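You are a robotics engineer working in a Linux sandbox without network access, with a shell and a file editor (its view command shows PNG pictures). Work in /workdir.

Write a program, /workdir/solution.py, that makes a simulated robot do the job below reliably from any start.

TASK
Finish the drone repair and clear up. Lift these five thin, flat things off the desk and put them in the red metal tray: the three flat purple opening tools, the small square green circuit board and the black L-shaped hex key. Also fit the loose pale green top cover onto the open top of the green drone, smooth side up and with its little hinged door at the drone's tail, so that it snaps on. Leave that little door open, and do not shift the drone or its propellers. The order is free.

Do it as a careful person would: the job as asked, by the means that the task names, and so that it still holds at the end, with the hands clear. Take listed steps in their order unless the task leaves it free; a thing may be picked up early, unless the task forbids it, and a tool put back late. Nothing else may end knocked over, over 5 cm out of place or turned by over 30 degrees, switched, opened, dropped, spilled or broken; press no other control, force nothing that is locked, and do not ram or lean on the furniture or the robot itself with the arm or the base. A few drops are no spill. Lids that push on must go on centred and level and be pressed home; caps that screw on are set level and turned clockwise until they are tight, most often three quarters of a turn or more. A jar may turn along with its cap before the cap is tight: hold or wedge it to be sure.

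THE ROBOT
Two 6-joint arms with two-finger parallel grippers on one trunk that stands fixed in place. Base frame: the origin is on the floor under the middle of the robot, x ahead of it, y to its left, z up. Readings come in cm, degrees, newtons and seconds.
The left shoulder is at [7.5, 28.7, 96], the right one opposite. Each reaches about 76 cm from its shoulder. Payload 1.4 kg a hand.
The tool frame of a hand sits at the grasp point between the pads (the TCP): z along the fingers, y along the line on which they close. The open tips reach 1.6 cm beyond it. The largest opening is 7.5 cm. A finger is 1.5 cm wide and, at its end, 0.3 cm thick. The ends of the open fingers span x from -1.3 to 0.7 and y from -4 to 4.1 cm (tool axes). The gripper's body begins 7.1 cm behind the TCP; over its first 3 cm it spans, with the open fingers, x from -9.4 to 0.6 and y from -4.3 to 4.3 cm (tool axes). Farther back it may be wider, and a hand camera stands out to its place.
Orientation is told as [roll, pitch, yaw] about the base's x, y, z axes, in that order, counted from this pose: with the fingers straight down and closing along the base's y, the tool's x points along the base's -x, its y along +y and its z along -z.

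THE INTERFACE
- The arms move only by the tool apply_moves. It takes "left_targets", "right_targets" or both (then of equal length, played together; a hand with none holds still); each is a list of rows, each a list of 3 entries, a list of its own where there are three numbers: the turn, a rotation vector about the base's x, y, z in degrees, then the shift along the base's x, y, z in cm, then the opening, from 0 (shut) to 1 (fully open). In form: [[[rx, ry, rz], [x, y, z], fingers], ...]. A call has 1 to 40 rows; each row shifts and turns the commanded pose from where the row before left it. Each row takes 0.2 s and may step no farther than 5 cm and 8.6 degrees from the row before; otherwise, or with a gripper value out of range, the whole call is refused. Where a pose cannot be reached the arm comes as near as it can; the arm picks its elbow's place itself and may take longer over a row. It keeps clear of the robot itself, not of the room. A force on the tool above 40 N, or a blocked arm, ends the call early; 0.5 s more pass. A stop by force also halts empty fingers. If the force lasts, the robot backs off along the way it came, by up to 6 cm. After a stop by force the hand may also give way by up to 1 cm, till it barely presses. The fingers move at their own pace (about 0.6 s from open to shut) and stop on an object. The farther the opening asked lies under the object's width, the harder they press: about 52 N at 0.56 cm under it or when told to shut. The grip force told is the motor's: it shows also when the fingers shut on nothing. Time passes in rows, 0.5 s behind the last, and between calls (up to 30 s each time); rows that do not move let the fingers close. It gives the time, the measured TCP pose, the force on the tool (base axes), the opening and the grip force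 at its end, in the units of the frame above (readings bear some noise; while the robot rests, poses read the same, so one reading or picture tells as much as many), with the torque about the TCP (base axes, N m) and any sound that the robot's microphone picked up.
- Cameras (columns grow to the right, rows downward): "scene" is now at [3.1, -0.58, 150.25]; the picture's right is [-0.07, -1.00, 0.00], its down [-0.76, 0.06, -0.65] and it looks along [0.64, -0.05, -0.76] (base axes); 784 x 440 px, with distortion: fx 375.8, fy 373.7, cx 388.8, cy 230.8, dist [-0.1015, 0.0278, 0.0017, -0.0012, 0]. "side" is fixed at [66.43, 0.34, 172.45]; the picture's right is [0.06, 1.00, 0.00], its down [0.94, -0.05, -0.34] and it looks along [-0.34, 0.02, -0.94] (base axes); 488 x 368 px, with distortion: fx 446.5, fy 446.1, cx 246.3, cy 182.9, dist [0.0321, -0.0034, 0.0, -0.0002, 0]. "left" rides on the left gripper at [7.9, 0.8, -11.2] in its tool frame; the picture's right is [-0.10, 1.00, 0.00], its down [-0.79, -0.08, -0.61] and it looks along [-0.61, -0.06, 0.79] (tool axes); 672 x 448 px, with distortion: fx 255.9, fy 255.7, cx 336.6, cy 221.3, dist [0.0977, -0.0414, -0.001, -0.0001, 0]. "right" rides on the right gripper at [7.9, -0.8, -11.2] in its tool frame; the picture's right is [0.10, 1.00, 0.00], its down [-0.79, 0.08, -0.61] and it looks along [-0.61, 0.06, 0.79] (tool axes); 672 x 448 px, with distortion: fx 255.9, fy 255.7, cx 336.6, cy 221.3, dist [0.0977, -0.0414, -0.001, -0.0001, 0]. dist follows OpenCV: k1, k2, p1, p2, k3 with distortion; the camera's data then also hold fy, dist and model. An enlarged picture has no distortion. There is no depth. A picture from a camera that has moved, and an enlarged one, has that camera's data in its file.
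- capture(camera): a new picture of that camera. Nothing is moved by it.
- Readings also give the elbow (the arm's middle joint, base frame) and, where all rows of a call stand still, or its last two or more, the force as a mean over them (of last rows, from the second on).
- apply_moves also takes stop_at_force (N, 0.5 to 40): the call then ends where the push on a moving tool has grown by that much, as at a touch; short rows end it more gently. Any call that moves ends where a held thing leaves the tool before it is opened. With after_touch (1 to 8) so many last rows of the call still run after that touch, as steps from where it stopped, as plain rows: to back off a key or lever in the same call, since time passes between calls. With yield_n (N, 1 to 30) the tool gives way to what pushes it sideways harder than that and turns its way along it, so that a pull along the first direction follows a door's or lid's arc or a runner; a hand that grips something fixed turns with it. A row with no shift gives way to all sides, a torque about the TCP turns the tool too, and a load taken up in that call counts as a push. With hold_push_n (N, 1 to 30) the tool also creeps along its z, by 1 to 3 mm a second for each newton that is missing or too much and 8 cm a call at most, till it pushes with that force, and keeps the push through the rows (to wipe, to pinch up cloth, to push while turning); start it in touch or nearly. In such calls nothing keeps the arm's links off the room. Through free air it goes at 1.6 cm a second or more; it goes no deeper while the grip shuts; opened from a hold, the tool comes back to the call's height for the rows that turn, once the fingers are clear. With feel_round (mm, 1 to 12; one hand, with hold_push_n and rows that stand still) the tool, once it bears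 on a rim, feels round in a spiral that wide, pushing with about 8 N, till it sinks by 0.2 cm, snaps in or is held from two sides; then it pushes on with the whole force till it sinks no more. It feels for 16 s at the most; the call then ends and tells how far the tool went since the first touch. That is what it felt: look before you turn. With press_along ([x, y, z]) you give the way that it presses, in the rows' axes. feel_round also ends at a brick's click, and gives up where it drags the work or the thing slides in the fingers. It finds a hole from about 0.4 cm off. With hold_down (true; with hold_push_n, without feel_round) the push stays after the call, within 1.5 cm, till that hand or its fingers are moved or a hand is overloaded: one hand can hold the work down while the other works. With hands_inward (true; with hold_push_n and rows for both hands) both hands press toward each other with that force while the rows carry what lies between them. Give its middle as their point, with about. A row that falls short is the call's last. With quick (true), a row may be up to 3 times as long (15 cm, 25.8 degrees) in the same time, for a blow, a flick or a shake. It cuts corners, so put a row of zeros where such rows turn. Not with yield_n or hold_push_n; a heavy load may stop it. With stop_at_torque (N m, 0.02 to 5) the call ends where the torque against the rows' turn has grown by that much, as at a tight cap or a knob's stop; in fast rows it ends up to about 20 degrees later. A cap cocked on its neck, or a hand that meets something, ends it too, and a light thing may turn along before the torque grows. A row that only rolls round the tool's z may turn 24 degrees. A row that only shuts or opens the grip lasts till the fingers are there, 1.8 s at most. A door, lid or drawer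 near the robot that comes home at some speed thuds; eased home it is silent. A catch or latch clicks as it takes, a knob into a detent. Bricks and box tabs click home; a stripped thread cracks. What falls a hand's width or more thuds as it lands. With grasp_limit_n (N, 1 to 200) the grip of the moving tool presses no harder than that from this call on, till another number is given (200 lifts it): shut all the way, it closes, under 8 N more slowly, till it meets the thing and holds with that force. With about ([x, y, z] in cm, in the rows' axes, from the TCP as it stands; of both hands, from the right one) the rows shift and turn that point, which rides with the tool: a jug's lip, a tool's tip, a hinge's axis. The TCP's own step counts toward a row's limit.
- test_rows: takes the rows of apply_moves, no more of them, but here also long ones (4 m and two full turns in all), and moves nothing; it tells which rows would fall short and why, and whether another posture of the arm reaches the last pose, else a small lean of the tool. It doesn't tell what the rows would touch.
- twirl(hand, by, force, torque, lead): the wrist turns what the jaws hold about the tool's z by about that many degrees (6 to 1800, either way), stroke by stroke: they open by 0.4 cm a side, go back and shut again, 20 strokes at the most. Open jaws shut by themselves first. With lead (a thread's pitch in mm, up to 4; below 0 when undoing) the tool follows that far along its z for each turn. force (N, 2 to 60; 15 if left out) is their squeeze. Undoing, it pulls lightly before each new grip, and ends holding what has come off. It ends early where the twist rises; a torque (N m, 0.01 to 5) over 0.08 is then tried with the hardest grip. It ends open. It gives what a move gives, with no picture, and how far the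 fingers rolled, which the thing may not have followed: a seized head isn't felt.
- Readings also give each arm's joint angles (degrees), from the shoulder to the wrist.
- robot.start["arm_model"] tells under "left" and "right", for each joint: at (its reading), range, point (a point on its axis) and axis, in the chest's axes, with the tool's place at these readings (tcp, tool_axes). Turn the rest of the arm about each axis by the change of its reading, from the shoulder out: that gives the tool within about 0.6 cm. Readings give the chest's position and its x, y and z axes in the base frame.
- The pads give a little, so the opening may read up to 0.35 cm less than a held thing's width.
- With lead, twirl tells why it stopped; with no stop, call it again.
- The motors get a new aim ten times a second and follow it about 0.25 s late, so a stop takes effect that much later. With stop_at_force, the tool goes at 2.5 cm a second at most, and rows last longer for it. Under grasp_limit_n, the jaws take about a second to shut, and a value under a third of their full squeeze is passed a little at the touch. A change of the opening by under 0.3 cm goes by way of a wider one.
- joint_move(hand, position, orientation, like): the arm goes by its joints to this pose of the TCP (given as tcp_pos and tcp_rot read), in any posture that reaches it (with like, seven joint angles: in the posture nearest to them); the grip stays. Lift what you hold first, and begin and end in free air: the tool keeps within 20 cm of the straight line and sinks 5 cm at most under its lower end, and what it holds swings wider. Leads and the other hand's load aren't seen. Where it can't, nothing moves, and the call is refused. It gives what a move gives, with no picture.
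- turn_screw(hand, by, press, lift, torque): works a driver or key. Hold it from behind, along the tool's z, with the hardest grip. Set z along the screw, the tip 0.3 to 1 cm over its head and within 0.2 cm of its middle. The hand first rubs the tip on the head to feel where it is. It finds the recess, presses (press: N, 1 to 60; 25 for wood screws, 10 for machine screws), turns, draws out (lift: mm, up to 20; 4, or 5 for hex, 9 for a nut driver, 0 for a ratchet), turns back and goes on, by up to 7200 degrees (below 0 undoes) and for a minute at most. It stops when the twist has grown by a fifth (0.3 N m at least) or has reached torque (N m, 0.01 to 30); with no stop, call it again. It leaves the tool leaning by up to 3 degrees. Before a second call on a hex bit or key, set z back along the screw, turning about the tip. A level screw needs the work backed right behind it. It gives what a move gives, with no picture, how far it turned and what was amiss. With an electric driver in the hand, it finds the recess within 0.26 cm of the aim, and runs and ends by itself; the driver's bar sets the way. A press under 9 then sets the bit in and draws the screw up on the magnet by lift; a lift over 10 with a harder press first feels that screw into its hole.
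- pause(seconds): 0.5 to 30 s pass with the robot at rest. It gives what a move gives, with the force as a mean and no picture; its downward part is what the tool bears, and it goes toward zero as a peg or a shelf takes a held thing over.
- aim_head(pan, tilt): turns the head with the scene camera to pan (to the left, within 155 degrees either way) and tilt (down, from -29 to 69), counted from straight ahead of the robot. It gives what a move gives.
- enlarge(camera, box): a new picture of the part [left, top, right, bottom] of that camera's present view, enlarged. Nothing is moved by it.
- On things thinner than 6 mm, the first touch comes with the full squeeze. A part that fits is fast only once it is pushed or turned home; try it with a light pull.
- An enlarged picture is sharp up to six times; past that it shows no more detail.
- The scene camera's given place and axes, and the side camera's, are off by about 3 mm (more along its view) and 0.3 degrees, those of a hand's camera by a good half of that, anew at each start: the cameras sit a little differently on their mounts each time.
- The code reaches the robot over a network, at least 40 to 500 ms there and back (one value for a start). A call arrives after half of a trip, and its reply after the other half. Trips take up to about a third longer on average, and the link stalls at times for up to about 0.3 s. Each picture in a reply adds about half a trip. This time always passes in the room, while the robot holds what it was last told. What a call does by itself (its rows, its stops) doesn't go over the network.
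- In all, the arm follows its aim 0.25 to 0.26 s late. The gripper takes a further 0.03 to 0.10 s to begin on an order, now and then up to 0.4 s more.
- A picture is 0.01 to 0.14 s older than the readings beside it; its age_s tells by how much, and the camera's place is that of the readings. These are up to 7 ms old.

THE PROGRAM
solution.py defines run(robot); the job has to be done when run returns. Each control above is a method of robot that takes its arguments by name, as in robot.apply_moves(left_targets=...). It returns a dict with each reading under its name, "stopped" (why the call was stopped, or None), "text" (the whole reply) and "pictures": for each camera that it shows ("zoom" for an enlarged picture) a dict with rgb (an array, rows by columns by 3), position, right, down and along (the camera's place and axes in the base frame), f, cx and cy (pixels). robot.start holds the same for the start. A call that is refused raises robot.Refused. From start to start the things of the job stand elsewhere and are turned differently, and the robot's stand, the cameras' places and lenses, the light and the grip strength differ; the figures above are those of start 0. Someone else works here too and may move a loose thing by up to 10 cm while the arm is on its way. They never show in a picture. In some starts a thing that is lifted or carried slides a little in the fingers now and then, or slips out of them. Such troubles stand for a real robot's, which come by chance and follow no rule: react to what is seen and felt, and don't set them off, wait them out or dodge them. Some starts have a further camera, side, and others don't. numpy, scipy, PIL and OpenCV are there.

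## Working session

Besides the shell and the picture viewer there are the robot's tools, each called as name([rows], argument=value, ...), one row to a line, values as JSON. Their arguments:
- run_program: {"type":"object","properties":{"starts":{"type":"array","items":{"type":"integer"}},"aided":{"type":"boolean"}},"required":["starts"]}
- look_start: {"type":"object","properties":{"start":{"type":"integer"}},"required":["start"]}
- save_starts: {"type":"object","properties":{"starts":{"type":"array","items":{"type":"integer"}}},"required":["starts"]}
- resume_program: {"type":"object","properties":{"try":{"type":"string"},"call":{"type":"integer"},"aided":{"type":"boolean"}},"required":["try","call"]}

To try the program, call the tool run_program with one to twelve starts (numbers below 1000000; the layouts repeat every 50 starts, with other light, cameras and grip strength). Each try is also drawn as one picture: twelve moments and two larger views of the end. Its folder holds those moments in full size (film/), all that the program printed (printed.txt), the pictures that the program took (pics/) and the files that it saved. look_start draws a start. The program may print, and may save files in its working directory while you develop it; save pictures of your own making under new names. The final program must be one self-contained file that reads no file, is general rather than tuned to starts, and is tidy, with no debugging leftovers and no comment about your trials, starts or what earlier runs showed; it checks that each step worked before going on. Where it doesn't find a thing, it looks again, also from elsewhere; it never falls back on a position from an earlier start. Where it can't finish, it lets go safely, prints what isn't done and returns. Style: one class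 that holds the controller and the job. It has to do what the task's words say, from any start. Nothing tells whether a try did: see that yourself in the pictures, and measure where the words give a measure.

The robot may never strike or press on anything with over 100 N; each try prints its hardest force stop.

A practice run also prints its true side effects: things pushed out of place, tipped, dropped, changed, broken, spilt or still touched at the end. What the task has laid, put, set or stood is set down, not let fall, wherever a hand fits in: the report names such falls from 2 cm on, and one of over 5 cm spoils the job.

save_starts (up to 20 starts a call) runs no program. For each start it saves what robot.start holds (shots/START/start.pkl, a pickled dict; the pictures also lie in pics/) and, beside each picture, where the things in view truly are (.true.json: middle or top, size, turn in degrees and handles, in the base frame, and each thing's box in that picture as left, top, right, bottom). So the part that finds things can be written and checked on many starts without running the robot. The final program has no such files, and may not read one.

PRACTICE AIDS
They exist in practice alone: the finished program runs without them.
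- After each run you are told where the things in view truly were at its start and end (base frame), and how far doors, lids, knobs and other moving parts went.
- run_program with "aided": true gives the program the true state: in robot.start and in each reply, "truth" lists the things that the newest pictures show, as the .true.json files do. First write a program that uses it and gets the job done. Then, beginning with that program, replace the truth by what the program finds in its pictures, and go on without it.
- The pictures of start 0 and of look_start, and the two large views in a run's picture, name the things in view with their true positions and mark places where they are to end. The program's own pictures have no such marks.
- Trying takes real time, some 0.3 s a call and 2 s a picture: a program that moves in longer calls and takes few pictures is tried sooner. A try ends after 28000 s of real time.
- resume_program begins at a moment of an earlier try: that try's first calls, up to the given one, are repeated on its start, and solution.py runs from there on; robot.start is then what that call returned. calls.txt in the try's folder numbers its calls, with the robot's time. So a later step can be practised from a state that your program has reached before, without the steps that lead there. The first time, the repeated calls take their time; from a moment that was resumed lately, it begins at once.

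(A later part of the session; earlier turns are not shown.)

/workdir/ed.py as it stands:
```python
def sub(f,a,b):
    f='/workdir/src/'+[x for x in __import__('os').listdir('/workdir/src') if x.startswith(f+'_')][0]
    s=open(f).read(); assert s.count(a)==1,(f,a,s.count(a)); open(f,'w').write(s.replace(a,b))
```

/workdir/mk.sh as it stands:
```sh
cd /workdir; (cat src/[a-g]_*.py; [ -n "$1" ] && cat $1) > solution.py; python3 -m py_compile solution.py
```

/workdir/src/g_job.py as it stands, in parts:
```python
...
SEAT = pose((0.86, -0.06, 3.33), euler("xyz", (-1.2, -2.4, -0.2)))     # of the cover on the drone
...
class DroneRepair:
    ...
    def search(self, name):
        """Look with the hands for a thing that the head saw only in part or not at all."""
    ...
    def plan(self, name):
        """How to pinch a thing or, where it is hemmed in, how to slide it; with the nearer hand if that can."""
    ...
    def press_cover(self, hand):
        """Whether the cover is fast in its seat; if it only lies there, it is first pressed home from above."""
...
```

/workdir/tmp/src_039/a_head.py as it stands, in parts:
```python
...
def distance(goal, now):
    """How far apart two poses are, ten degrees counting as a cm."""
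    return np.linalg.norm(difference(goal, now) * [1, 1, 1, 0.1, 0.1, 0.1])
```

run_program(starts=[5,9,10,13,15,18])

```text
start 5: the program ran to its end; ended at 336 s after 224 calls; force stops 0; side effects: none; picture: runs/040_start5/film.png
truly, at the start (base frame, cm): hex key middle [39.6, -20.1, 75.2], turned 5.0 degrees; red battery tray top [48.9, -2.3, 75.2], turned -129.0 degrees; wide opening wedge middle [44.6, -13.1, 75.2], turned 83.0 degrees; pry tool middle [50.5, -23.7, 75.2], turned -137.0 degrees; steel case opener middle [56.2, -15.6, 75.2], turned -165.0 degrees; spare motor board middle [56.6, -32.3, 75.1], turned -74.0 degrees; camera drone middle [44.1, 14.6, 77.0], turned -11.0 degrees; rear left motor middle [33.7, 7.6, 77.4], turned to 0.0 degrees (shut 0.0, open 360.0); chipped propeller blade middle [36.2, 6.0, 78.1], turned to -0.0 degrees (shut 0.0, open 360.0); rear left first propeller blade middle [36.4, 7.9, 78.0], turned to 0.0 degrees (shut 0.0, open 360.0); rear left drone arm middle [35.8, 8.5, 76.5], turned to 0.0 degrees (shut 0.0, open 100.0); front left first propeller blade middle [37.4, 18.7, 80.0], turned to 0.0 degrees (shut 0.0, open 360.0); front left second propeller blade middle [38.4, 18.5, 80.2], turned to 0.0 degrees (shut 0.0, open 360.0); front left motor middle [35.9, 20.3, 79.5], turned to -0.0 degrees (shut 0.0, open 360.0); front left drone arm middle [37.1, 19.6, 78.1], turned to 0.0 degrees (shut 0.0, open 100.0); drone camera middle [44.8, 21.0, 77.1], turned to 0.0 degrees (shut 0.0, open -85.0)
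truly, at the end (base frame, cm): hex key middle [39.6, -20.1, 75.2], turned 5.0 degrees; red battery tray top [48.9, -2.3, 75.2], turned -129.0 degrees; wide opening wedge middle [44.6, -13.1, 75.2], turned 83.0 degrees; pry tool middle [50.5, -23.7, 75.2], turned -137.0 degrees; steel case opener middle [56.2, -15.6, 75.2], turned -165.0 degrees; spare motor board middle [56.6, -32.3, 75.1], turned -74.0 degrees; camera drone middle [44.1, 14.5, 77.0], turned -10.0 degrees; screw of the front left first propeller blade middle [35.4, 20.3, 80.1], turned -14.0 degrees; screw of the front left second propeller blade middle [36.4, 20.4, 80.3], turned -14.0 degrees; front left motor middle [35.8, 20.1, 79.5], turned to -0.0 degrees (shut 0.0, open 360.0); front left first propeller blade middle [37.4, 18.6, 80.0], turned to 0.5 degrees (shut 0.0, open 360.0); front left drone arm middle [37.1, 19.4, 78.1], turned to 0.0 degrees (shut 0.0, open 100.0); front left second propeller blade middle [38.3, 18.3, 80.2], turned to 0.5 degrees (shut 0.0, open 360.0); drone camera middle [44.7, 21.0, 77.1], turned to 0.1 degrees (shut 0.0, open -85.0); drone top cover middle [43.8, 15.4, 79.0], turned -10.0 degrees
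truly, parts that move: rear left motor turns from 0 (shut) to 360 (open) degrees: 0 at the start, 0 to 0 on the way, 0 at the end; chipped propeller blade turns from 0 (shut) to 360 (open) degrees: -0 at the start, -0 to -0 on the way, -0 at the end; rear left first propeller blade turns from 0 (shut) to 360 (open) degrees: 0 at the start, -0.1 to 0 on the way, -0.1 at the end; rear left drone arm turns from 0 (shut) to 100 (open) degrees: 0 at the start, 0 to 0 on the way, 0 at the end; front left first propeller blade turns from 0 (shut) to 360 (open) degrees: 0 at the start, -0.4 to 0.5 on the way, 0.5 at the end; front left second propeller blade turns from 0 (shut) to 360 (open) degrees: 0 at the start, -0.5 to 0.5 on the way, 0.5 at the end; front left motor turns from 0 (shut) to 360 (open) degrees: -0 at the start, -0 to -0 on the way, -0 at the end; front left drone arm turns from 0 (shut) to 100 (open) degrees: 0 at the start, 0 to 0.1 on the way, 0 at the end
Setback: dropped on purpose
Setback: the cover has not snapped on
Done: the five things are in the tray and the cover is on the drone.
snapped True t 333.8

start 9: the program ran to its end; ended at 249 s after 149 calls; force stops 0; side effects: none; picture: runs/040_start9/film.png
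truly, at the start (base frame, cm): hex key middle [48.1, -25.0, 75.2], turned -176.0 degrees; red battery tray top [55.2, -0.5, 75.2], turned 84.0 degrees; wide opening wedge middle [56.7, -11.6, 75.2], turned 68.0 degrees; pry tool middle [43.5, -16.9, 75.2], turned -91.0 degrees; steel case opener middle [58.0, -21.2, 75.2], turned -62.0 degrees; spare motor board middle [47.3, -38.4, 75.1], turned -80.0 degrees; camera drone middle [50.1, 15.1, 77.0], turned -166.0 degrees; front right second propeller blade middle [40.1, 7.2, 80.1], turned to -0.0 degrees (shut 0.0, open 360.0); front right motor middle [42.9, 8.5, 79.5], turned to 0.0 degrees (shut 0.0, open 360.0); front right first propeller blade middle [44.1, 6.2, 80.1], turned to -0.0 degrees (shut 0.0, open 360.0); rear right second propeller blade middle [35.9, 20.0, 78.0], turned to -0.0 degrees (shut 0.0, open 360.0); rear right first propeller blade middle [39.7, 18.0, 78.0], turned to 0.0 degrees (shut 0.0, open 360.0); front right drone arm middle [44.1, 9.4, 78.1], turned to 0.0 degrees (shut 0.0, open 100.0); rear right motor middle [39.1, 20.6, 77.4], turned to 0.0 degrees (shut 0.0, open 360.0); rear right drone arm middle [41.5, 20.0, 76.5], turned to 0.0 degrees (shut 0.0, open 100.0); drone camera middle [52.1, 8.9, 77.1], turned to 0.0 degrees (shut 0.0, open -85.0)
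truly, at the end (base frame, cm): hex key middle [48.1, -25.0, 75.2], turned -176.0 degrees; red battery tray top [55.2, -0.5, 75.2], turned 84.0 degrees; wide opening wedge middle [56.7, -11.6, 75.2], turned 68.0 degrees; pry tool middle [43.5, -16.9, 75.2], turned -91.0 degrees; steel case opener middle [58.0, -21.2, 75.2], turned -62.0 degrees; spare motor board middle [47.3, -38.4, 75.1], turned -80.0 degrees; camera drone middle [50.2, 15.1, 77.0], turned -167.0 degrees; rear right second propeller blade middle [36.1, 20.3, 78.0], turned to 0.3 degrees (shut 0.0, open 360.0); rear right first propeller blade middle [39.9, 18.3, 78.0], turned to -0.9 degrees (shut 0.0, open 360.0); rear right drone arm middle [41.7, 20.2, 76.5], turned to 0.0 degrees (shut 0.0, open 100.0); battery door middle [48.9, 21.2, 79.5], turned to 0.1 degrees (shut 75.0, open 0.0); chipped propeller blade middle [53.9, 26.1, 78.1], turned to -1.9 degrees (shut 0.0, open 360.0)
truly, parts that move: front right second propeller blade turns from 0 (shut) to 360 (open) degrees: -0 at the start, -0 to -0 on the way, -0 at the end; front right motor turns from 0 (shut) to 360 (open) degrees: 0 at the start, 0 to 0 on the way, 0 at the end; front right first propeller blade turns from 0 (shut) to 360 (open) degrees: -0 at the start, -0 to 0.4 on the way, 0.4 at the end; rear right second propeller blade turns from 0 (shut) to 360 (open) degrees: -0 at the start, -0 to 0.3 on the way, 0.3 at the end; rear right first propeller blade turns from 0 (shut) to 360 (open) degrees: 0 at the start, -0.9 to 0 on the way, -0.9 at the end; front right drone arm turns from 0 (shut) to 100 (open) degrees: 0 at the start, 0 to 0 on the way, 0 at the end; rear right motor turns from 0 (shut) to 360 (open) degrees: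 0 at the start, 0 to 0 on the way, 0 at the end; rear right drone arm turns from 0 (shut) to 100 (open) degrees: 0 at the start, 0 to 0.1 on the way, 0 at the end
Setback: dropped on purpose
Done: the five things are in the tray and the cover is on the drone.
snapped True t 245.9

start 10: the program ran to its end; ended at 113 s after 74 calls; force stops 0; side effects: none; picture: runs/040_start10/film.png
truly, at the start (base frame, cm): hex key middle [31.7, -8.8, 75.2], turned 85.0 degrees; red battery tray top [42.6, 1.5, 75.2], turned -77.0 degrees; wide opening wedge middle [38.7, -6.0, 75.2], turned 90.0 degrees; pry tool middle [41.0, -10.6, 75.2], turned 98.0 degrees; steel case opener middle [49.1, -17.2, 75.2], turned -85.0 degrees; spare motor board middle [35.5, -24.7, 75.1], turned -38.0 degrees; camera drone middle [44.4, 19.5, 77.0], turned 8.0 degrees; front left first propeller blade middle [36.8, 21.3, 80.0], turned to 0.0 degrees (shut 0.0, open 360.0); front left second propeller blade middle [37.8, 21.3, 80.2], turned to 0.0 degrees (shut 0.0, open 360.0); front left motor middle [34.9, 22.2, 79.5], turned to -0.0 degrees (shut 0.0, open 360.0); front left drone arm middle [36.3, 22.0, 78.1], turned to 0.1 degrees (shut 0.0, open 100.0); rear left motor middle [36.9, 9.5, 77.4], turned to -0.1 degrees (shut 0.0, open 360.0); rear left first propeller blade middle [39.3, 10.7, 78.0], turned to -0.2 degrees (shut 0.0, open 360.0); chipped propeller blade middle [39.8, 8.8, 78.1], turned to -0.0 degrees (shut 0.0, open 360.0); rear left drone arm middle [38.6, 11.1, 76.5], turned to 0.0 degrees (shut 0.0, open 100.0); drone camera middle [43.0, 25.8, 77.1], turned to 0.0 degrees (shut 0.0, open -85.0)
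truly, at the end (base frame, cm): hex key middle [31.7, -8.8, 75.2], turned 85.0 degrees; red battery tray top [42.6, 1.5, 75.2], turned -77.0 degrees; wide opening wedge middle [38.7, -6.0, 75.2], turned 90.0 degrees; pry tool middle [41.0, -10.6, 75.2], turned 98.0 degrees; steel case opener middle [49.1, -17.2, 75.2], turned -85.0 degrees; spare motor board middle [35.5, -24.7, 75.1], turned -38.0 degrees; camera drone middle [44.4, 19.5, 77.0], turned 8.0 degrees; screw of the front left second propeller blade middle [35.3, 22.7, 80.3], turned 4.0 degrees; front left motor middle [34.9, 22.3, 79.5], turned to -0.0 degrees (shut 0.0, open 360.0); front left first propeller blade middle [36.8, 21.3, 80.0], turned to -0.2 degrees (shut 0.0, open 360.0); front left second propeller blade middle [37.8, 21.3, 80.2], turned to -0.2 degrees (shut 0.0, open 360.0); front left drone arm middle [36.3, 22.0, 78.1], turned to 0.0 degrees (shut 0.0, open 100.0); drone camera middle [43.0, 25.8, 77.1], turned to 0.0 degrees (shut 0.0, open -85.0); drone top cover middle [44.0, 20.3, 79.0], turned 7.0 degrees; front right first propeller blade middle [51.3, 27.6, 80.1], turned to 0.2 degrees (shut 0.0, open 360.0); screw of the front right first propeller blade middle [52.0, 25.2, 80.2], turned 4.0 degrees
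truly, parts that move: front left first propeller blade turns from 0 (shut) to 360 (open) degrees: 0 at the start, -0.2 to 0 on the way, -0.2 at the end; front left second propeller blade turns from 0 (shut) to 360 (open) degrees: 0 at the start, -0.2 to 0 on the way, -0.2 at the end; front left motor turns from 0 (shut) to 360 (open) degrees: -0 at the start, -0 to -0 on the way, -0 at the end; front left drone arm turns from 0 (shut) to 100 (open) degrees: 0.1 at the start, 0 to 0.1 on the way, 0 at the end; rear left motor turns from 0 (shut) to 360 (open) degrees: -0.1 at the start, -0.1 to -0.1 on the way, -0.1 at the end; rear left first propeller blade turns from 0 (shut) to 360 (open) degrees: -0.2 at the start, -0.2 to -0.2 on the way, -0.2 at the end; chipped propeller blade turns from 0 (shut) to 360 (open) degrees: -0 at the start, -0 to -0 on the way, -0 at the end; rear left drone arm turns from 0 (shut) to 100 (open) degrees: 0 at the start, 0 to 0 on the way, 0 at the end
Setback: dropped on purpose
Done: the five things are in the tray and the cover is on the drone.
snapped True t 110.6

start 13: the program ran to its end; ended at 228 s after 140 calls; force stops 0; side effects: none; picture: runs/040_start13/film.png
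truly, at the start (base frame, cm): hex key middle [38.3, -25.9, 75.2], turned -165.0 degrees; red battery tray top [44.3, -2.3, 75.2], turned 18.0 degrees; wide opening wedge middle [41.5, -17.1, 75.2], turned -99.0 degrees; pry tool middle [33.1, -16.7, 75.2], turned -175.0 degrees; steel case opener middle [49.9, -26.3, 75.2], turned 119.0 degrees; spare motor board middle [40.9, -37.1, 75.1], turned 121.0 degrees; camera drone middle [37.6, 14.9, 77.0], turned 170.0 degrees; front right first propeller blade middle [28.5, 9.3, 80.1], turned to -0.0 degrees (shut 0.0, open 360.0); front right second propeller blade middle [25.2, 11.7, 80.1], turned to -0.0 degrees (shut 0.0, open 360.0); front right motor middle [28.4, 11.8, 79.5], turned to 0.0 degrees (shut 0.0, open 360.0); front right drone arm middle [29.8, 12.1, 78.1], turned to 0.0 degrees (shut 0.0, open 100.0); drone camera middle [37.0, 8.4, 77.1], turned to 0.0 degrees (shut 0.0, open -85.0); front left second propeller blade middle [43.3, 11.1, 80.2], turned to 0.0 degrees (shut 0.0, open 360.0); front left first propeller blade middle [44.3, 10.9, 80.0], turned to 0.0 degrees (shut 0.0, open 360.0); front left motor middle [45.8, 9.3, 79.5], turned to -0.0 degrees (shut 0.0, open 360.0); rear right first propeller blade middle [29.3, 21.8, 78.0], turned to 0.0 degrees (shut 0.0, open 360.0)
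truly, at the end (base frame, cm): hex key middle [38.3, -25.9, 75.2], turned -165.0 degrees; red battery tray top [44.3, -2.3, 75.2], turned 18.0 degrees; wide opening wedge middle [41.5, -17.1, 75.2], turned -99.0 degrees; pry tool middle [33.1, -16.7, 75.2], turned -175.0 degrees; steel case opener middle [49.9, -26.3, 75.2], turned 119.0 degrees; spare motor board middle [40.9, -37.1, 75.1], turned 121.0 degrees; camera drone middle [37.6, 14.9, 77.0], turned 170.0 degrees; rear right second propeller blade middle [26.6, 25.2, 78.0], turned to -0.0 degrees (shut 0.0, open 360.0); rear right motor middle [29.8, 24.4, 77.4], turned to 0.0 degrees (shut 0.0, open 360.0); rear right first propeller blade middle [29.3, 21.8, 78.0], turned to 0.0 degrees (shut 0.0, open 360.0); rear right drone arm middle [31.7, 22.9, 76.5], turned to 0.0 degrees (shut 0.0, open 100.0); battery door middle [39.3, 22.6, 78.9], turned to 0.1 degrees (shut 75.0, open 0.0); chipped propeller blade middle [45.3, 23.7, 78.1], turned to -0.0 degrees (shut 0.0, open 360.0); front right second propeller blade middle [25.2, 11.7, 80.1], turned to -0.0 degrees (shut 0.0, open 360.0); drone power button middle [35.5, 16.7, 76.7], slid to -0.0 (shut 0.0, open 0.1); screw of the front right first propeller blade middle [28.6, 11.8, 80.2], turned 166.0 degrees
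truly, parts that move: front right first propeller blade turns from 0 (shut) to 360 (open) degrees: -0 at the start, -0 to -0 on the way, -0 at the end; front right second propeller blade turns from 0 (shut) to 360 (open) degrees: -0 at the start, -0 to -0 on the way, -0 at the end; front right motor turns from 0 (shut) to 360 (open) degrees: 0 at the start, 0 to 0 on the way, 0 at the end; front right drone arm turns from 0 (shut) to 100 (open) degrees: 0 at the start, 0 to 0 on the way, 0 at the end; drone camera turns from 0 (shut) to -85 (open) degrees: 0 at the start, 0 to 0 on the way, 0 at the end; front left second propeller blade turns from 0 (shut) to 360 (open) degrees: 0 at the start, 0 to 0 on the way, -0 at the end; front left first propeller blade turns from 0 (shut) to 360 (open) degrees: 0 at the start, 0 to 0 on the way, 0 at the end; front left motor turns from 0 (shut) to 360 (open) degrees: -0 at the start, -0 to -0 on the way, -0 at the end
Setback: dropped on purpose
Setback: the cover is not seen on the drone
Setback: the cover is not seen on the drone
Setback: the cover is not seen on the drone
Setback: the cover is not seen on the drone
Setback: the cover is not seen on the drone
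Not done: the cover is not on the drone.
snapped False t 226.4

start 15: the program ran to its end; ended at 207 s after 123 calls; force stops 0; side effects: none; picture: runs/040_start15/film.png
truly, at the start (base frame, cm): hex key middle [40.3, -19.3, 75.2], turned 17.0 degrees; red battery tray top [42.2, -2.2, 75.2], turned 97.0 degrees; wide opening wedge middle [49.2, -12.0, 75.2], turned -92.0 degrees; pry tool middle [51.1, -18.7, 75.2], turned 138.0 degrees; steel case opener middle [52.1, -25.2, 75.2], turned 62.0 degrees; spare motor board middle [41.5, -30.7, 75.1], turned -76.0 degrees; camera drone middle [44.5, 13.2, 77.0], turned 154.0 degrees; front right first propeller blade middle [34.3, 10.3, 80.1], turned to -0.0 degrees (shut 0.0, open 360.0); front right second propeller blade middle [31.8, 13.7, 80.1], turned to -0.0 degrees (shut 0.0, open 360.0); front right motor middle [34.8, 12.9, 79.5], turned to 0.0 degrees (shut 0.0, open 360.0); front right drone arm middle [36.3, 12.8, 78.1], turned to 0.0 degrees (shut 0.0, open 100.0); drone camera middle [42.2, 7.2, 77.1], turned to 0.0 degrees (shut 0.0, open -85.0); rear right first propeller blade middle [38.5, 22.2, 78.0], turned to 0.0 degrees (shut 0.0, open 360.0); red battery tray middle [42.2, -2.2, 76.7], turned 97.0 degrees; front left second propeller blade middle [49.0, 8.1, 80.2], turned to 0.0 degrees (shut 0.0, open 360.0); front left first propeller blade middle [49.8, 7.5, 80.0], turned to 0.0 degrees (shut 0.0, open 360.0)
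truly, at the end (base frame, cm): hex key middle [40.3, -19.3, 75.2], turned 17.0 degrees; red battery tray top [42.2, -2.2, 75.2], turned 97.0 degrees; wide opening wedge middle [49.2, -12.0, 75.2], turned -92.0 degrees; pry tool middle [51.1, -18.7, 75.2], turned 138.0 degrees; steel case opener middle [52.1, -25.2, 75.2], turned 62.0 degrees; spare motor board middle [41.5, -30.7, 75.1], turned -76.0 degrees; camera drone middle [44.4, 13.2, 77.0], turned 154.0 degrees; rear right second propeller blade middle [36.7, 26.1, 78.0], turned to -1.1 degrees (shut 0.0, open 360.0); screw of the rear right first propeller blade middle [39.7, 24.4, 78.1], turned 151.0 degrees; rear right motor middle [39.6, 24.5, 77.4], turned to -0.0 degrees (shut 0.0, open 360.0); rear right first propeller blade middle [38.4, 22.0, 78.0], turned to 0.2 degrees (shut 0.0, open 360.0); rear right drone arm middle [40.9, 22.5, 76.5], turned to 0.0 degrees (shut 0.0, open 100.0); front right second propeller blade middle [31.7, 13.5, 80.1], turned to -0.6 degrees (shut 0.0, open 360.0); screw of the front right second propeller blade middle [34.0, 12.4, 80.2], turned 151.0 degrees; screw of the front right first propeller blade middle [35.0, 12.6, 80.2], turned 151.0 degrees; front right motor middle [34.7, 12.7, 79.5], turned to -0.0 degrees (shut 0.0, open 360.0)
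truly, parts that move: front right first propeller blade turns from 0 (shut) to 360 (open) degrees: -0 at the start, -0 to 0.1 on the way, 0.1 at the end; front right second propeller blade turns from 0 (shut) to 360 (open) degrees: -0 at the start, -0.6 to -0 on the way, -0.6 at the end; front right motor turns from 0 (shut) to 360 (open) degrees: 0 at the start, 0 to 0 on the way, -0 at the end; front right drone arm turns from 0 (shut) to 100 (open) degrees: 0 at the start, 0 to 0.2 on the way, 0.1 at the end; drone camera turns from 0 (shut) to -85 (open) degrees: 0 at the start, 0 to 0 on the way, 0 at the end; rear right first propeller blade turns from 0 (shut) to 360 (open) degrees: 0 at the start, 0 to 0.2 on the way, 0.2 at the end; front left second propeller blade turns from 0 (shut) to 360 (open) degrees: 0 at the start, -0.1 to 0 on the way, -0.1 at the end; front left first propeller blade turns from 0 (shut) to 360 (open) degrees: 0 at the start, -0.1 to 0 on the way, -0.1 at the end
Setback: dropped on purpose
Done: the five things are in the tray and the cover is on the drone.
snapped True t 203.9

start 18: the program ran to its end; ended at 366 s after 229 calls; force stops 0; side effects: none; picture: runs/040_start18/film.png
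truly, at the start (base frame, cm): hex key middle [40.1, -18.3, 75.2], turned -88.0 degrees; red battery tray top [48.0, -1.5, 75.2], turned 15.0 degrees; wide opening wedge middle [47.1, -16.5, 75.2], turned -47.0 degrees; pry tool middle [57.7, -19.8, 75.2], turned 6.0 degrees; steel case opener middle [43.7, -28.3, 75.2], turned -73.0 degrees; spare motor board middle [52.4, -26.5, 75.1], turned 102.0 degrees; camera drone middle [43.3, 14.3, 77.0], turned 2.0 degrees; front left first propeller blade middle [35.9, 16.8, 80.0], turned to 0.0 degrees (shut 0.0, open 360.0); front left motor middle [34.0, 17.9, 79.5], turned to -0.0 degrees (shut 0.0, open 360.0); front left second propeller blade middle [36.8, 16.7, 80.2], turned to 0.0 degrees (shut 0.0, open 360.0); rear left motor middle [34.8, 5.0, 77.4], turned to 0.0 degrees (shut 0.0, open 360.0); rear left first propeller blade middle [37.4, 6.0, 78.0], turned to 0.0 degrees (shut 0.0, open 360.0); chipped propeller blade middle [37.7, 4.0, 78.1], turned to -0.0 degrees (shut 0.0, open 360.0); front left drone arm middle [35.4, 17.5, 78.1], turned to 0.0 degrees (shut 0.0, open 100.0); rear left drone arm middle [36.7, 6.4, 76.5], turned to 0.0 degrees (shut 0.0, open 100.0); drone camera middle [42.5, 20.7, 77.1], turned to 0.0 degrees (shut 0.0, open -85.0)
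truly, at the end (base frame, cm): hex key middle [40.1, -18.3, 75.2], turned -88.0 degrees; red battery tray top [48.0, -1.5, 75.2], turned 14.0 degrees; wide opening wedge middle [47.1, -16.5, 75.2], turned -47.0 degrees; pry tool middle [57.7, -19.8, 75.2], turned 6.0 degrees; steel case opener middle [43.7, -28.3, 75.2], turned -73.0 degrees; spare motor board middle [52.4, -26.5, 75.1], turned 102.0 degrees; camera drone middle [43.2, 14.6, 77.0], turned 15.0 degrees; screw of the front left second propeller blade middle [33.7, 16.5, 80.3], turned 12.0 degrees; screw of the front left first propeller blade middle [32.8, 16.0, 80.1], turned 12.0 degrees; front left motor middle [33.3, 16.0, 79.5], turned to -0.0 degrees (shut 0.0, open 360.0); front left first propeller blade middle [35.4, 15.4, 80.0], turned to 2.5 degrees (shut 0.0, open 360.0); front left second propeller blade middle [36.4, 15.6, 80.2], turned to 2.3 degrees (shut 0.0, open 360.0); drone camera middle [40.9, 20.7, 77.1], turned to 0.1 degrees (shut 0.0, open -85.0); front left drone arm middle [34.7, 15.9, 78.1], turned to 0.1 degrees (shut 0.0, open 100.0); front right first propeller blade middle [49.2, 23.7, 80.1], turned to -2.2 degrees (shut 0.0, open 360.0); screw of the front right second propeller blade middle [50.5, 22.1, 80.2], turned 7.0 degrees
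truly, parts that move: front left first propeller blade turns from 0 (shut) to 360 (open) degrees: 0 at the start, 0 to 2.5 on the way, 2.5 at the end; front left motor turns from 0 (shut) to 360 (open) degrees: -0 at the start, -0.1 to -0 on the way, -0 at the end; front left second propeller blade turns from 0 (shut) to 360 (open) degrees: 0 at the start, 0 to 2.3 on the way, 2.3 at the end; rear left motor turns from 0 (shut) to 360 (open) degrees: 0 at the start, 0 to 0 on the way, 0 at the end; rear left first propeller blade turns from 0 (shut) to 360 (open) degrees: 0 at the start, 0 to 0 on the way, 0 at the end; chipped propeller blade turns from 0 (shut) to 360 (open) degrees: -0 at the start, -0 to -0 on the way, -0 at the end; front left drone arm turns from 0 (shut) to 100 (open) degrees: 0 at the start, 0 to 0.2 on the way, 0.1 at the end; rear left drone arm turns from 0 (shut) to 100 (open) degrees: 0 at the start, 0 to 0 on the way, 0 at the end
Setback: dropped on purpose
Setback: there is no way to get at the cover
Setback: there is no way to get at the cover
Setback: there is no way to get at the cover
Setback: the drone came up with its cover
Setback: the cover has snapped on under the fingers
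Not done: the cover is not on the drone.
snapped True t 364.2
```

```bash
cd /workdir; for s in 5 9 10 13 15 18; do echo == $s; grep -v "hold cover\|stock tray\|arms\| down " runs/040_start$s/log.txt | sed -n '/DROP/,$p' | grep "DROP\|stock\|examined\|SETBACK\|seated\|lifted\|EVENT\|shut\|plan" | cut -c1-175 | head -22; done
```

```text
== 5
  57 L06 DROP 0.43 [45.07 24.79 82.31 | -2.4 0.3 -156.1]
  58 L06 EVENT thud None 46.29 24.98 82.47 h24 t-0 s1
  58 L06 SETBACK dropped on purpose
  62 L06 stock cover 0.80 [46.18 29.53 75.00 | -0.0 0.0 161.6]
  73 L07 examined 0.84 [46.21 29.54 74.96 | -0.5 0.5 161.3] [14.25 0.42 -3.93 | 2.0 -0.3 80.2]
  81 L08 plan cover left 47.53 28.68 75.06 h-19 t10 s0 op7.2 cost 1.1/3.3 -> 43.74 13.85 78.23 h-99 t8 s1
 102 L10 shut cover 5.31 [47.39 28.66 76.64 | 179.9 10.3 161.4]
 141 L15 seated 0.65 False [-0.16 -0.11 -0.17 | -2.0 -2.0 -0.9]
 168 L16 seated 0.65 False [-0.12 -0.07 -0.15 | -2.6 -2.0 0.1]
 196 L17 seated 0.61 False [-0.10 -0.08 -0.21 | -2.9 -3.2 0.7]
 196 L17 SETBACK the cover has not snapped on
 203 L17 stock cover 0.66 [44.13 14.89 78.33 | 0.0 -0.1 79.1]
 215 L18 examined 0.71 [44.45 15.17 78.04 | -3.7 -4.7 81.1] [-0.11 -0.08 -0.15 | -2.6 -2.9 0.1]
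 222 L19 seated 0.64 False [-0.09 -0.08 -0.23 | -2.2 -2.6 0.3]
 222 L19 plan cover left 43.81 13.73 77.94 h-100 t5 s4 op7.2 cost 2.8/3.7 -> 47.55 28.66 75.06 h-19 t10 s0
 243 L21 shut cover 5.44 [43.72 13.88 79.46 | 176.8 5.0 80.4]
 246 L23 lifted 0.44 1.00
 270 L26 plan cover left 47.24 28.77 75.00 h-19 t-0 s0 op7.2 cost 2.2/4.4 -> 43.72 14.21 78.17 h-98 t-2 s1
 291 L28 shut cover 5.39 [47.22 28.80 76.46 | 179.9 0.5 161.6]
 318 L32 EVENT snap None 43.98 13.99 78.26 h-98 t-1 s0
 327 L33 seated 0.62 True [0.01 -0.04 0.06 | -1.9 -1.0 0.6]
== 9
  93 L10 DROP 0.90 [50.08 16.55 82.17 | -1.6 -0.9 -75.1]
  94 L10 SETBACK dropped on purpose
 100 L10 stock cover 0.96 [49.34 17.45 78.33 | 0.0 -0.1 -67.7]
 111 L11 examined 0.82 [49.56 17.45 78.04 | 0.8 -5.3 -71.2] [-3.14 -0.06 -0.18 | 2.5 -3.1 2.4]
 111 L11 plan cover left 49.35 19.31 77.87 h-71 t5 s1 op6.5 cost 1.5/2.4 -> 49.06 38.41 75.00 h-87 t-0 s0
 136 L13 shut cover 5.35 [49.12 19.38 79.74 | 179.3 5.5 108.6]
 138 L15 lifted 0.10 0.26
 166 L18 plan cover left 49.08 38.02 75.22 h-87 t30 s-0 op7.2 cost 3.4/5.6 -> 50.65 15.98 78.50 h-74 t32 s-2
 188 L20 shut cover 5.27 [49.04 38.95 76.77 | 179.9 29.9 93.1]
 220 L25 seated 0.79 False [0.06 0.04 0.11 | 1.7 1.5 0.2]
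 234 L25 EVENT snap None 50.83 14.69 79.90 h-19 t10 s-0
 238 L26 seated 0.79 True [0.09 0.02 0.10 | 0.0 -0.8 0.3]
== 10
  59 L06 DROP 0.98 [44.03 20.50 82.82 | -0.8 -2.0 101.1]
  60 L06 SETBACK dropped on purpose
  65 L06 stock cover 1.00 [44.09 20.76 78.33 | -0.0 0.0 99.5]
  75 L07 examined 0.72 [44.12 20.82 78.35 | -1.7 -0.7 100.1] [0.26 -0.13 0.09 | -0.8 1.7 -0.0]
  82 L08 seated 0.61 False [0.29 -0.14 -0.02 | -0.8 2.3 0.0]
 100 L08 EVENT snap None 44.15 20.15 79.33 h-15 t0 s0
 104 L09 seated 0.65 True [0.14 -0.10 -0.02 | -1.2 0.4 -1.0]
== 13
  93 L10 DROP 1.00 [37.06 14.22 82.14 | -1.8 -2.1 -97.7]
  94 L10 SETBACK dropped on purpose
 101 L10 stock cover 0.67 [38.60 15.97 75.00 | 0.0 -0.0 -100.4]
 112 L11 examined 0.82 [37.13 15.12 78.10 | -1.9 -5.3 -102.0] [-1.53 -0.28 -0.09 | -0.8 -2.5 -3.9]
 120 L12 seated 0.22 False [-0.31 -0.23 0.16 | -0.0 -0.7 4.4]
 120 L12 SETBACK the cover is not seen on the drone
 126 L12 stock cover 0.68 [38.60 15.97 75.00 | 0.0 -0.0 -100.4]
 138 L13 examined 0.79 [37.13 15.13 78.06 | -2.2 -5.5 -102.0] [-1.54 -0.27 -0.13 | -1.1 -2.6 -3.9]
 144 L14 seated 0.21 False [-0.24 0.02 0.15 | -0.5 1.0 -0.4]
 144 L14 SETBACK the cover is not seen on the drone
 151 L14 stock cover 0.69 [38.60 15.97 75.00 | 0.0 -0.0 -100.4]
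 162 L15 examined 0.78 [37.14 15.13 78.05 | -2.5 -5.4 -102.1] [-1.55 -0.27 -0.14 | -1.4 -2.5 -4.0]
 170 L16 seated 0.24 False [-0.54 -0.17 0.34 | -0.5 -0.7 -1.8]
 170 L16 SETBACK the cover is not seen on the drone
 176 L16 stock cover 0.70 [38.60 15.97 75.00 | 0.0 -0.0 -100.4]
 187 L17 examined 0.81 [37.13 15.13 78.08 | -2.0 -5.4 -102.0] [-1.54 -0.27 -0.10 | -0.9 -2.5 -3.9]
 194 L18 seated 0.22 False [-0.40 -0.08 0.28 | 0.0 -0.3 -1.4]
 194 L18 SETBACK the cover is not seen on the drone
 201 L18 stock cover 0.70 [38.60 15.97 75.00 | 0.0 -0.0 -100.4]
 213 L19 examined 0.81 [37.13 15.13 78.07 | -2.2 -5.4 -102.1] [-1.54 -0.27 -0.11 | -1.1 -2.6 -4.0]
 220 L20 seated 0.23 False [-0.36 -0.10 0.33 | 0.1 0.8 -1.0]
 220 L20 SETBACK the cover is not seen on the drone
== 15
  57 L06 DROP 0.78 [44.75 16.87 82.14 | -1.4 -1.4 -107.9]
  58 L06 SETBACK dropped on purpose
  65 L06 stock cover 0.89 [45.36 18.42 77.24 | 17.1 -18.9 -122.6]
  80 L07 examined 0.89 [45.30 18.40 77.34 | 17.1 -18.9 -122.5] [-6.07 -1.11 -0.75 | 18.0 -16.3 -8.9]
  80 L07 plan cover left 46.41 19.47 77.01 h60 t-9 s-16 op6.5 cost 2.1/3.0 -> 47.26 31.78 75.06 h92 t10 s0
 104 L09 shut cover 5.42 [45.77 19.71 78.43 | -163.9 -10.0 -119.7]
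 107 L11 lifted 0.81 0.90
 136 L14 plan cover left 47.27 31.46 75.00 h92 t-0 s0 op7.2 cost 2.0/4.2 -> 44.68 13.32 78.22 h66 t-2 s2
 159 L16 shut cover 5.40 [47.27 31.87 76.71 | 179.9 -0.3 -87.1]
 186 L20 EVENT snap None 44.53 13.43 78.40 h67 t-1 s-0
 196 L21 seated 0.79 True [0.13 0.01 -0.02 | 1.5 -2.3 -0.0]
== 18
  97 L10 DROP 0.87 [42.81 16.70 82.35 | -0.8 -2.1 105.9]
  98 L10 SETBACK dropped on purpose
 104 L10 stock cover 0.69 [43.07 16.43 78.33 | -0.0 -0.0 102.9]
 118 L11 examined 0.66 [43.20 16.54 77.91 | 1.1 -5.1 104.4] [1.15 -0.16 -0.23 | 2.3 -3.2 9.4]
 124 L12 seated 0.45 False [1.28 -0.07 -0.02 | 0.2 0.4 10.3]
 134 L13 SETBACK there is no way to get at the cover
 140 L13 stock cover 0.72 [43.07 16.43 78.33 | -0.0 -0.0 102.8]
 154 L14 examined 0.67 [43.13 16.54 77.88 | 2.6 -6.7 104.8] [1.14 -0.10 -0.26 | 3.9 -4.9 9.8]
 161 L15 seated 0.55 False [1.15 -0.12 -0.20 | -0.6 -0.2 10.2]
 187 L16 seated 0.38 False [1.02 -0.05 0.14 | -0.2 -0.1 10.6]
 213 L17 seated 0.69 False [0.80 -0.10 -0.19 | -0.7 -2.0 10.8]
 213 L17 SETBACK there is no way to get at the cover
 221 L17 stock cover 0.68 [43.07 16.11 78.33 | 0.0 -0.0 103.5]
 236 L18 examined 0.64 [43.07 16.18 77.92 | 3.5 -7.7 105.8] [0.80 -0.00 -0.20 | 4.8 -5.9 10.8]
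 242 L19 seated 0.40 False [1.01 -0.03 0.09 | 0.4 0.1 10.6]
 242 L19 SETBACK there is no way to get at the cover
 249 L19 stock cover 0.70 [43.07 16.11 78.33 | 0.0 -0.0 103.4]
 264 L20 examined 0.66 [43.10 16.19 77.90 | 3.0 -7.5 105.6] [0.81 -0.03 -0.23 | 4.3 -5.7 10.6]
 270 L21 seated 0.67 False [0.79 -0.13 -0.27 | -0.9 -0.8 10.7]
 270 L21 plan cover left 43.16 14.52 77.86 h-73 t12 s-3 op7.2 cost 6.1/7.0 -> 44.60 34.69 75.15 h95 t20 s-0
 290 L23 shut cover 5.94 [43.02 14.79 79.26 | -176.7 12.5 106.7]
 292 L25 lifted 0.95 0.17
```

```bash
cd /workdir; python3 - <<'E'
import glob,re,numpy as np
rows=[]
for f in sorted(glob.glob('runs/0[234]*/log.txt')):
    if f<'runs/032': continue
    L=open(f).read().split('\n')
    for i,l in enumerate(L):
        if ' seated ' in l and 'False' in l:
            v=[float(x) for x in re.findall(r'-?\d+\.\d+',l)]
            nxt=[m for m in L[i+1:] if re.search(' seated |SETBACK| plan ',m)][:1]
            pressed=any(' down ' in m for m in L[i+1:i+3])
            if pressed and len(v)==7: rows.append((np.linalg.norm(np.array(v[1:])*[1,1,1,.1,.1,.1]),bool(nxt and 'True' in nxt[0]),f[5:16],v))
for r in sorted(rows): print('%.2f'%r[0],*r[1:])
print()
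for f in sorted(glob.glob('runs/03*/log.txt')):
    L=open(f).read().split('\n'); name=None
    for l in L:
        m=re.search(r'shut (.*?) \d',l)
        if m: name=m.group(1)
        if 'SETBACK' in l and ('left the tool' in l or 'slipped' in l): print(f[5:16],name,end='; ')
E
```

```text
0.15 True 036_start39 [0.71, 0.03, 0.03, -0.02, 0.1, 1.4, -0.0]
0.20 True 034_start28 [0.79, 0.02, -0.06, 0.02, 0.5, 1.8, -0.2]
0.20 True 038_start37 [0.78, -0.09, -0.05, 0.01, -0.3, 1.7, 0.3]
0.22 False 039_start57 [0.68, -0.12, 0.02, -0.13, 0.4, -1.3, -0.2]
0.23 True 032_start69 [0.72, 0.08, -0.07, -0.01, -0.9, 1.8, 0.3]
0.23 True 032_start59 [0.79, 0.07, -0.01, 0.14, 1.0, 1.3, 0.5]
0.23 True 034_start26 [0.72, 0.04, -0.02, -0.01, -1.1, 2.0, 0.3]
0.24 True 033_start28 [0.78, 0.05, -0.04, -0.04, -0.2, 2.2, 0.5]
0.24 True 034_start32 [0.74, 0.06, -0.03, -0.03, -1.1, 2.0, 0.3]
0.25 True 038_start20 [0.72, 0.11, -0.0, 0.02, -0.4, 2.2, 0.2]
0.26 False 038_start36 [0.72, -0.0, 0.16, 0.11, 0.6, 1.5, -0.4]
0.26 True 040_start9/ [0.79, 0.06, 0.04, 0.11, 1.7, 1.5, 0.2]
0.27 True 036_start29 [0.73, 0.17, -0.08, 0.1, -1.5, 0.4, 0.3]
0.27 True 039_start67 [0.75, -0.12, 0.05, 0.04, -0.1, 2.3, 0.1]
0.27 True 032_start66 [0.66, 0.04, -0.03, 0.0, -0.8, 2.5, 0.4]
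0.28 True 033_start22 [0.73, 0.16, 0.06, 0.1, 1.1, 1.6, -0.4]
0.31 True 036_start30 [0.71, 0.02, -0.03, -0.01, -0.9, 2.9, 0.3]
0.31 True 036_start33 [0.79, 0.08, -0.03, 0.11, 2.4, 1.3, 0.3]
0.31 True 033_start26 [0.79, -0.05, -0.21, -0.02, 0.5, 2.2, -0.0]
0.32 False 039_start57 [0.66, -0.18, 0.04, -0.22, -0.2, -1.5, 0.0]
0.33 True 039_start57 [0.8, 0.06, -0.2, 0.04, 1.5, 2.0, 0.6]
0.34 False 039_start57 [0.7, -0.22, -0.01, 0.09, -0.5, 2.4, -0.2]
0.35 False 039_start57 [0.69, -0.21, -0.01, -0.19, 0.8, -1.8, 0.3]
0.39 False 040_start5/ [0.65, -0.12, -0.07, -0.15, -2.6, -2.0, 0.1]
0.39 False 034_start20 [0.67, 0.06, 0.09, -0.34, -0.2, -1.6, -0.3]
0.39 False 040_start5/ [0.65, -0.16, -0.11, -0.17, -2.0, -2.0, -0.9]
0.40 False 034_start20 [0.68, -0.11, 0.12, -0.3, -1.4, -1.5, 0.1]
0.40 False 034_start20 [0.69, 0.1, 0.13, -0.34, -0.3, -1.3, -0.2]
0.40 True 040_start10 [0.61, 0.29, -0.14, -0.02, -0.8, 2.3, 0.0]
0.43 False 034_start20 [0.64, 0.06, 0.16, -0.38, -0.6, -0.9, 0.2]
0.43 False 034_start20 [0.57, -0.11, 0.16, 0.17, -0.2, -3.4, 0.7]
0.44 False 034_start20 [0.59, 0.09, 0.12, -0.4, -0.2, -0.9, -0.1]
0.45 False 034_start20 [0.66, 0.02, 0.12, -0.43, -0.4, -0.5, 0.0]
0.45 False 034_start20 [0.67, 0.08, 0.14, -0.41, -0.7, -0.7, 0.1]
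0.47 False 034_start20 [0.63, 0.03, 0.14, -0.44, -0.6, -0.5, 0.1]
0.47 False 034_start20 [0.68, 0.07, 0.09, -0.41, -1.4, -1.5, -0.3]
0.48 False 038_start36 [0.56, -0.03, 0.16, -0.45, -0.3, 0.0, 0.3]
0.51 False 034_start20 [0.65, -0.04, 0.14, -0.48, -0.9, -0.4, 0.2]
0.51 False 038_start36 [0.66, 0.0, 0.22, -0.46, -0.4, 0.0, -0.1]
0.53 False 038_start36 [0.57, -0.06, 0.21, -0.47, -0.5, 0.0, 0.8]
0.53 False 034_start20 [0.63, -0.14, 0.1, -0.33, -2.5, -2.8, -0.1]
0.54 False 038_start36 [0.62, -0.02, 0.18, -0.5, -0.6, 0.5, 0.5]
0.54 False 038_start36 [0.54, -0.04, 0.21, -0.49, -0.6, -0.0, 0.6]
1.48 False 040_start18 [0.38, 1.02, -0.05, 0.14, -0.2, -0.1, 10.6]
1.56 False 040_start18 [0.55, 1.15, -0.12, -0.2, -0.6, -0.2, 10.2]

033_start22 board; 033_start24 cover; 033_start28 pry tool; 036_start20 wedge; 036_start30 wedge; 038_start34 hex key; 038_start34 wedge; 039_start38 case opener; 039_start38 cover; 039_start51 board; 039_start57 wedge; 039_start57 pry tool; 039_start57 cover; 039_start62 cover; 039_start67 hex key; 039_start67 hex key; 039_start67 case opener; 039_start67 board; 039_start67 cover; 
```

```bash
cd /workdir; for r in 033_start24 039_start38 039_start57 039_start62 039_start67 039_start51 038_start34; do echo == $r; grep -n "shut\|left the tool\|slipped\| hold " runs/$r/log.txt | grep -v "SETBACK the .* arm" | grep -B3 "left the tool\|slipped" | sed 's/stopped in row/row/; s/the held thing left the tool; the commanded pose is now the measured one/LEFT/' | cut -c1-125; done
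```

```text
== 033_start24
83: 332 L37 shut cover 5.29 [48.25 30.92 76.63 | -180.0 30.3 90.9]
84: 332 L38 hold cover 0.92 [0.03 -0.27 -0.23 | -1.6 -2.6 -0.8]
85: 335 L39 hold cover 0.90 [0.01 0.04 -0.02 | 0.3 -0.0 -0.0]
86: 338 L39 EVENT None row 5 (left hand): LEFT 48.13 30.33 83.13 h-89 t30 s-0
== 039_start38
32: 130 L14 hold pry tool 1.06 [-0.03 0.01 -0.00 | 0.0 -0.0 -0.0]
39: 166 L17 shut case opener 2.03 [46.66 -20.39 76.70 | -179.9 9.3 92.2]
40: 166 L18 hold case opener 1.07 [-0.16 -0.03 -0.00 | 0.1 0.0 -5.6]
41: 170 L18 EVENT None row 6 (right hand): LEFT 47.03 -20.70 80.02 h-88 t9 s0
--
72: 297 L31 hold board 0.07 [-0.02 0.09 -0.00 | 0.0 0.0 1.9]
80: 345 L36 shut cover 5.47 [41.85 35.95 76.61 | 179.7 -0.2 -88.1]
81: 345 L37 hold cover 0.85 [-0.06 0.16 0.05 | -0.9 -0.5 0.7]
82: 349 L37 EVENT None row 6 (left hand): LEFT 41.94 35.76 79.98 h92 t-0 s-0
== 039_start57
26: 134 L10 shut wedge 1.65 [52.42 -15.33 76.65 | 179.9 10.8 -150.5]
27: 134 L11 hold wedge 1.07 [0.19 -0.10 -0.00 | -0.0 -0.0 -2.6]
28: 138 L12 hold wedge 0.98 [-0.01 -0.06 0.00 | -0.0 -0.0 -0.1]
29: 143 L12 EVENT None row 7 (right hand): LEFT 48.00 -5.03 79.96 h44 t10 s0
44: 217 L15 shut pry tool 0.75 [53.90 -25.07 76.64 | -179.8 9.8 -94.9]
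45: 217 L16 hold pry tool 0.91 [0.18 -0.08 -0.00 | -0.0 -0.0 0.7]
46: 220 L16 EVENT None row 4 (right hand): LEFT 54.38 -24.81 77.10 h85 t10 s-1
--
108: 532 L49 hold cover 0.84 [0.06 0.01 -0.06 | -1.3 -0.8 0.3]
152: 665 L56 shut cover 5.41 [42.88 13.48 79.75 | 179.7 10.1 -159.9]
153: 665 L57 hold cover 0.86 [0.05 0.06 0.01 | -1.3 0.0 0.7]
155: 669 L58 SETBACK the cover has slipped
== 039_start62
89: 510 L47 shut cover 5.29 [48.12 39.93 76.67 | 179.9 29.8 91.8]
90: 510 L48 hold cover 0.94 [-0.03 -0.02 -0.14 | -1.0 -1.2 -0.0]
91: 514 L49 hold cover 0.92 [0.02 0.02 -0.00 | 0.2 -0.0 -0.1]
92: 522 L49 EVENT None row 17 (left hand): LEFT 41.98 24.44 84.59 h-32 t19 s5
== 039_start67
13:  63 L03 shut hex key 0.52 [40.25 -22.14 76.36 | 179.8 -0.4 -89.0]
14:  63 L04 hold hex key 0.61 [-0.22 -0.19 -0.00 | 0.0 -0.0 -1.0]
15:  66 L05 hold hex key 0.63 [-0.14 0.12 -0.00 | -0.0 0.0 1.6]
16:  73 L05 EVENT None row 21 (right hand): LEFT 45.51 -15.34 79.21 h4 t-0 s-0
37: 162 L11 shut hex key 0.46 [40.13 -18.66 76.41 | 179.8 -0.3 -107.4]
38: 162 L12 hold hex key 0.47 [-0.73 -0.10 -0.01 | -0.0 0.0 0.4]
39: 166 L13 SETBACK the hex key has slipped
--
71: 294 L26 hold pry tool 0.91 [-0.19 -0.07 -0.00 | 0.0 -0.0 -0.4]
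78: 336 L29 shut case opener 2.05 [40.97 -34.82 76.46 | 180.0 9.6 80.3]
79: 336 L30 hold case opener 0.95 [-0.13 -0.29 -0.00 | 0.0 -0.0 -2.3]
80: 339 L30 EVENT None row 6 (right hand): LEFT 41.14 -35.01 80.05 h-100 t10 s0
--
98: 413 L36 hold case opener 0.49 [-0.05 0.62 0.00 | 0.0 -0.0 3.9]
105: 452 L39 shut board 4.31 [49.20 -32.48 76.40 | -180.0 9.7 121.6]
106: 452 L40 hold board 1.02 [0.23 0.30 -0.00 | -0.0 0.0 -0.5]
107: 456 L40 EVENT None row 6 (right hand): LEFT 49.28 -32.75 79.70 h-58 t9 s-0
--
124: 524 L46 hold board 0.60 [-0.09 0.22 0.00 | 0.0 0.0 6.6]
137: 617 L55 shut cover 5.28 [50.98 31.10 76.59 | 179.8 30.7 89.1]
138: 617 L56 hold cover 0.85 [-0.03 -0.04 -0.03 | -0.4 0.4 -0.4]
139: 620 L56 EVENT None row 5 (left hand): LEFT 51.16 30.25 78.90 h-91 t31 s1
== 039_start51
60: 236 L29 hold case opener 0.31 [-0.37 0.13 0.00 | -0.0 0.0 -7.6]
67: 274 L32 shut board 4.30 [43.82 -26.70 76.47 | 179.8 0.1 -128.5]
68: 274 L33 hold board 0.82 [-0.00 -0.19 0.00 | -0.0 -0.0 -0.4]
69: 278 L33 EVENT None row 6 (right hand): LEFT 44.32 -26.67 79.99 h52 t1 s-0
== 038_start34
13:  63 L03 shut hex key 0.51 [36.46 -8.16 76.52 | 180.0 10.2 -140.2]
14:  63 L04 hold hex key 0.93 [-0.03 0.05 -0.00 | 0.0 0.0 -1.0]
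15:  67 L04 EVENT None row 1 (right hand): LEFT 36.92 -7.91 76.93 h40 t11 s0
--
35: 141 L10 hold hex key 0.89 [-0.04 -0.01 -0.01 | -0.0 0.0 0.2]
42: 178 L13 shut wedge 1.61 [48.89 -8.14 76.51 | 180.0 9.8 -176.3]
43: 178 L14 hold wedge 0.87 [-0.02 -0.20 -0.00 | 0.0 0.0 -3.6]
44: 182 L14 EVENT None row 6 (right hand): LEFT 49.23 -8.14 80.25 h4 t10 s-0
```

```bash
cd /workdir; grep -h " shut " runs/03[3-9]*/log.txt runs/040*/log.txt | python3 -c "
import sys,re,collections,numpy as np
D=collections.defaultdict(list)
for l in sys.stdin:
    m=re.search(r'shut (.*?) (-?\d+\.\d+)',l); D[m.group(1)].append(float(m.group(2)))
for k,v in D.items(): v=sorted(v); print(k,len(v),v[:4],v[-6:])"
cat > tmp/e1.py <<'E'
from ed import sub
sub('g','''            if distance(self.drone @ SEAT, self.loose["cover"]) < 2.5 and self.press_cover("left"):
''','''            near = distance(self.drone @ SEAT, self.loose["cover"]) < NEAR_SEAT
            if (near or self.snapped) and self.press_cover("left"):
''')
sub('g','''self.presses_left and distance(seat, place) < 1.6:''','''self.presses_left and distance(seat, place) < NEAR_SEAT:''')
sub('g','''PRESS = 1.3  ''','''NEAR_SEAT = 0.9                                            # from farther off, pressing would only jam it
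PRESS = 1.3  ''')
sub('g','TRIES = 6','TRIES = 8')
E
PYTHONPATH=. python3 tmp/e1.py; sh mk.sh xdbg.py
```

```text
hex key 35 [0.44, 0.44, 0.45, 0.46] [0.51, 0.52, 0.52, 0.52, 0.52, 0.53]
wedge 31 [1.47, 1.5, 1.54, 1.58] [1.63, 1.63, 1.64, 1.65, 1.65, 1.66]
pry tool 33 [0.0, 0.32, 0.74, 0.74] [0.81, 0.82, 0.82, 0.83, 0.83, 0.85]
case opener 36 [0.0, 0.04, 2.02, 2.03] [2.07, 2.08, 2.08, 2.08, 2.08, 2.08]
board 34 [4.27, 4.27, 4.28, 4.28] [4.32, 4.32, 4.32, 4.34, 4.7, 4.71]
cover 54 [5.25, 5.27, 5.27, 5.28] [5.46, 5.47, 5.47, 5.47, 5.47, 5.94]
```

```bash
cd /workdir; python3 -c "
from ed import sub
sub('g','< plan.width + 0.6:','< plan.width + 0.35:')"; sh mk.sh xdbg.py
```

```text
(no output)
```

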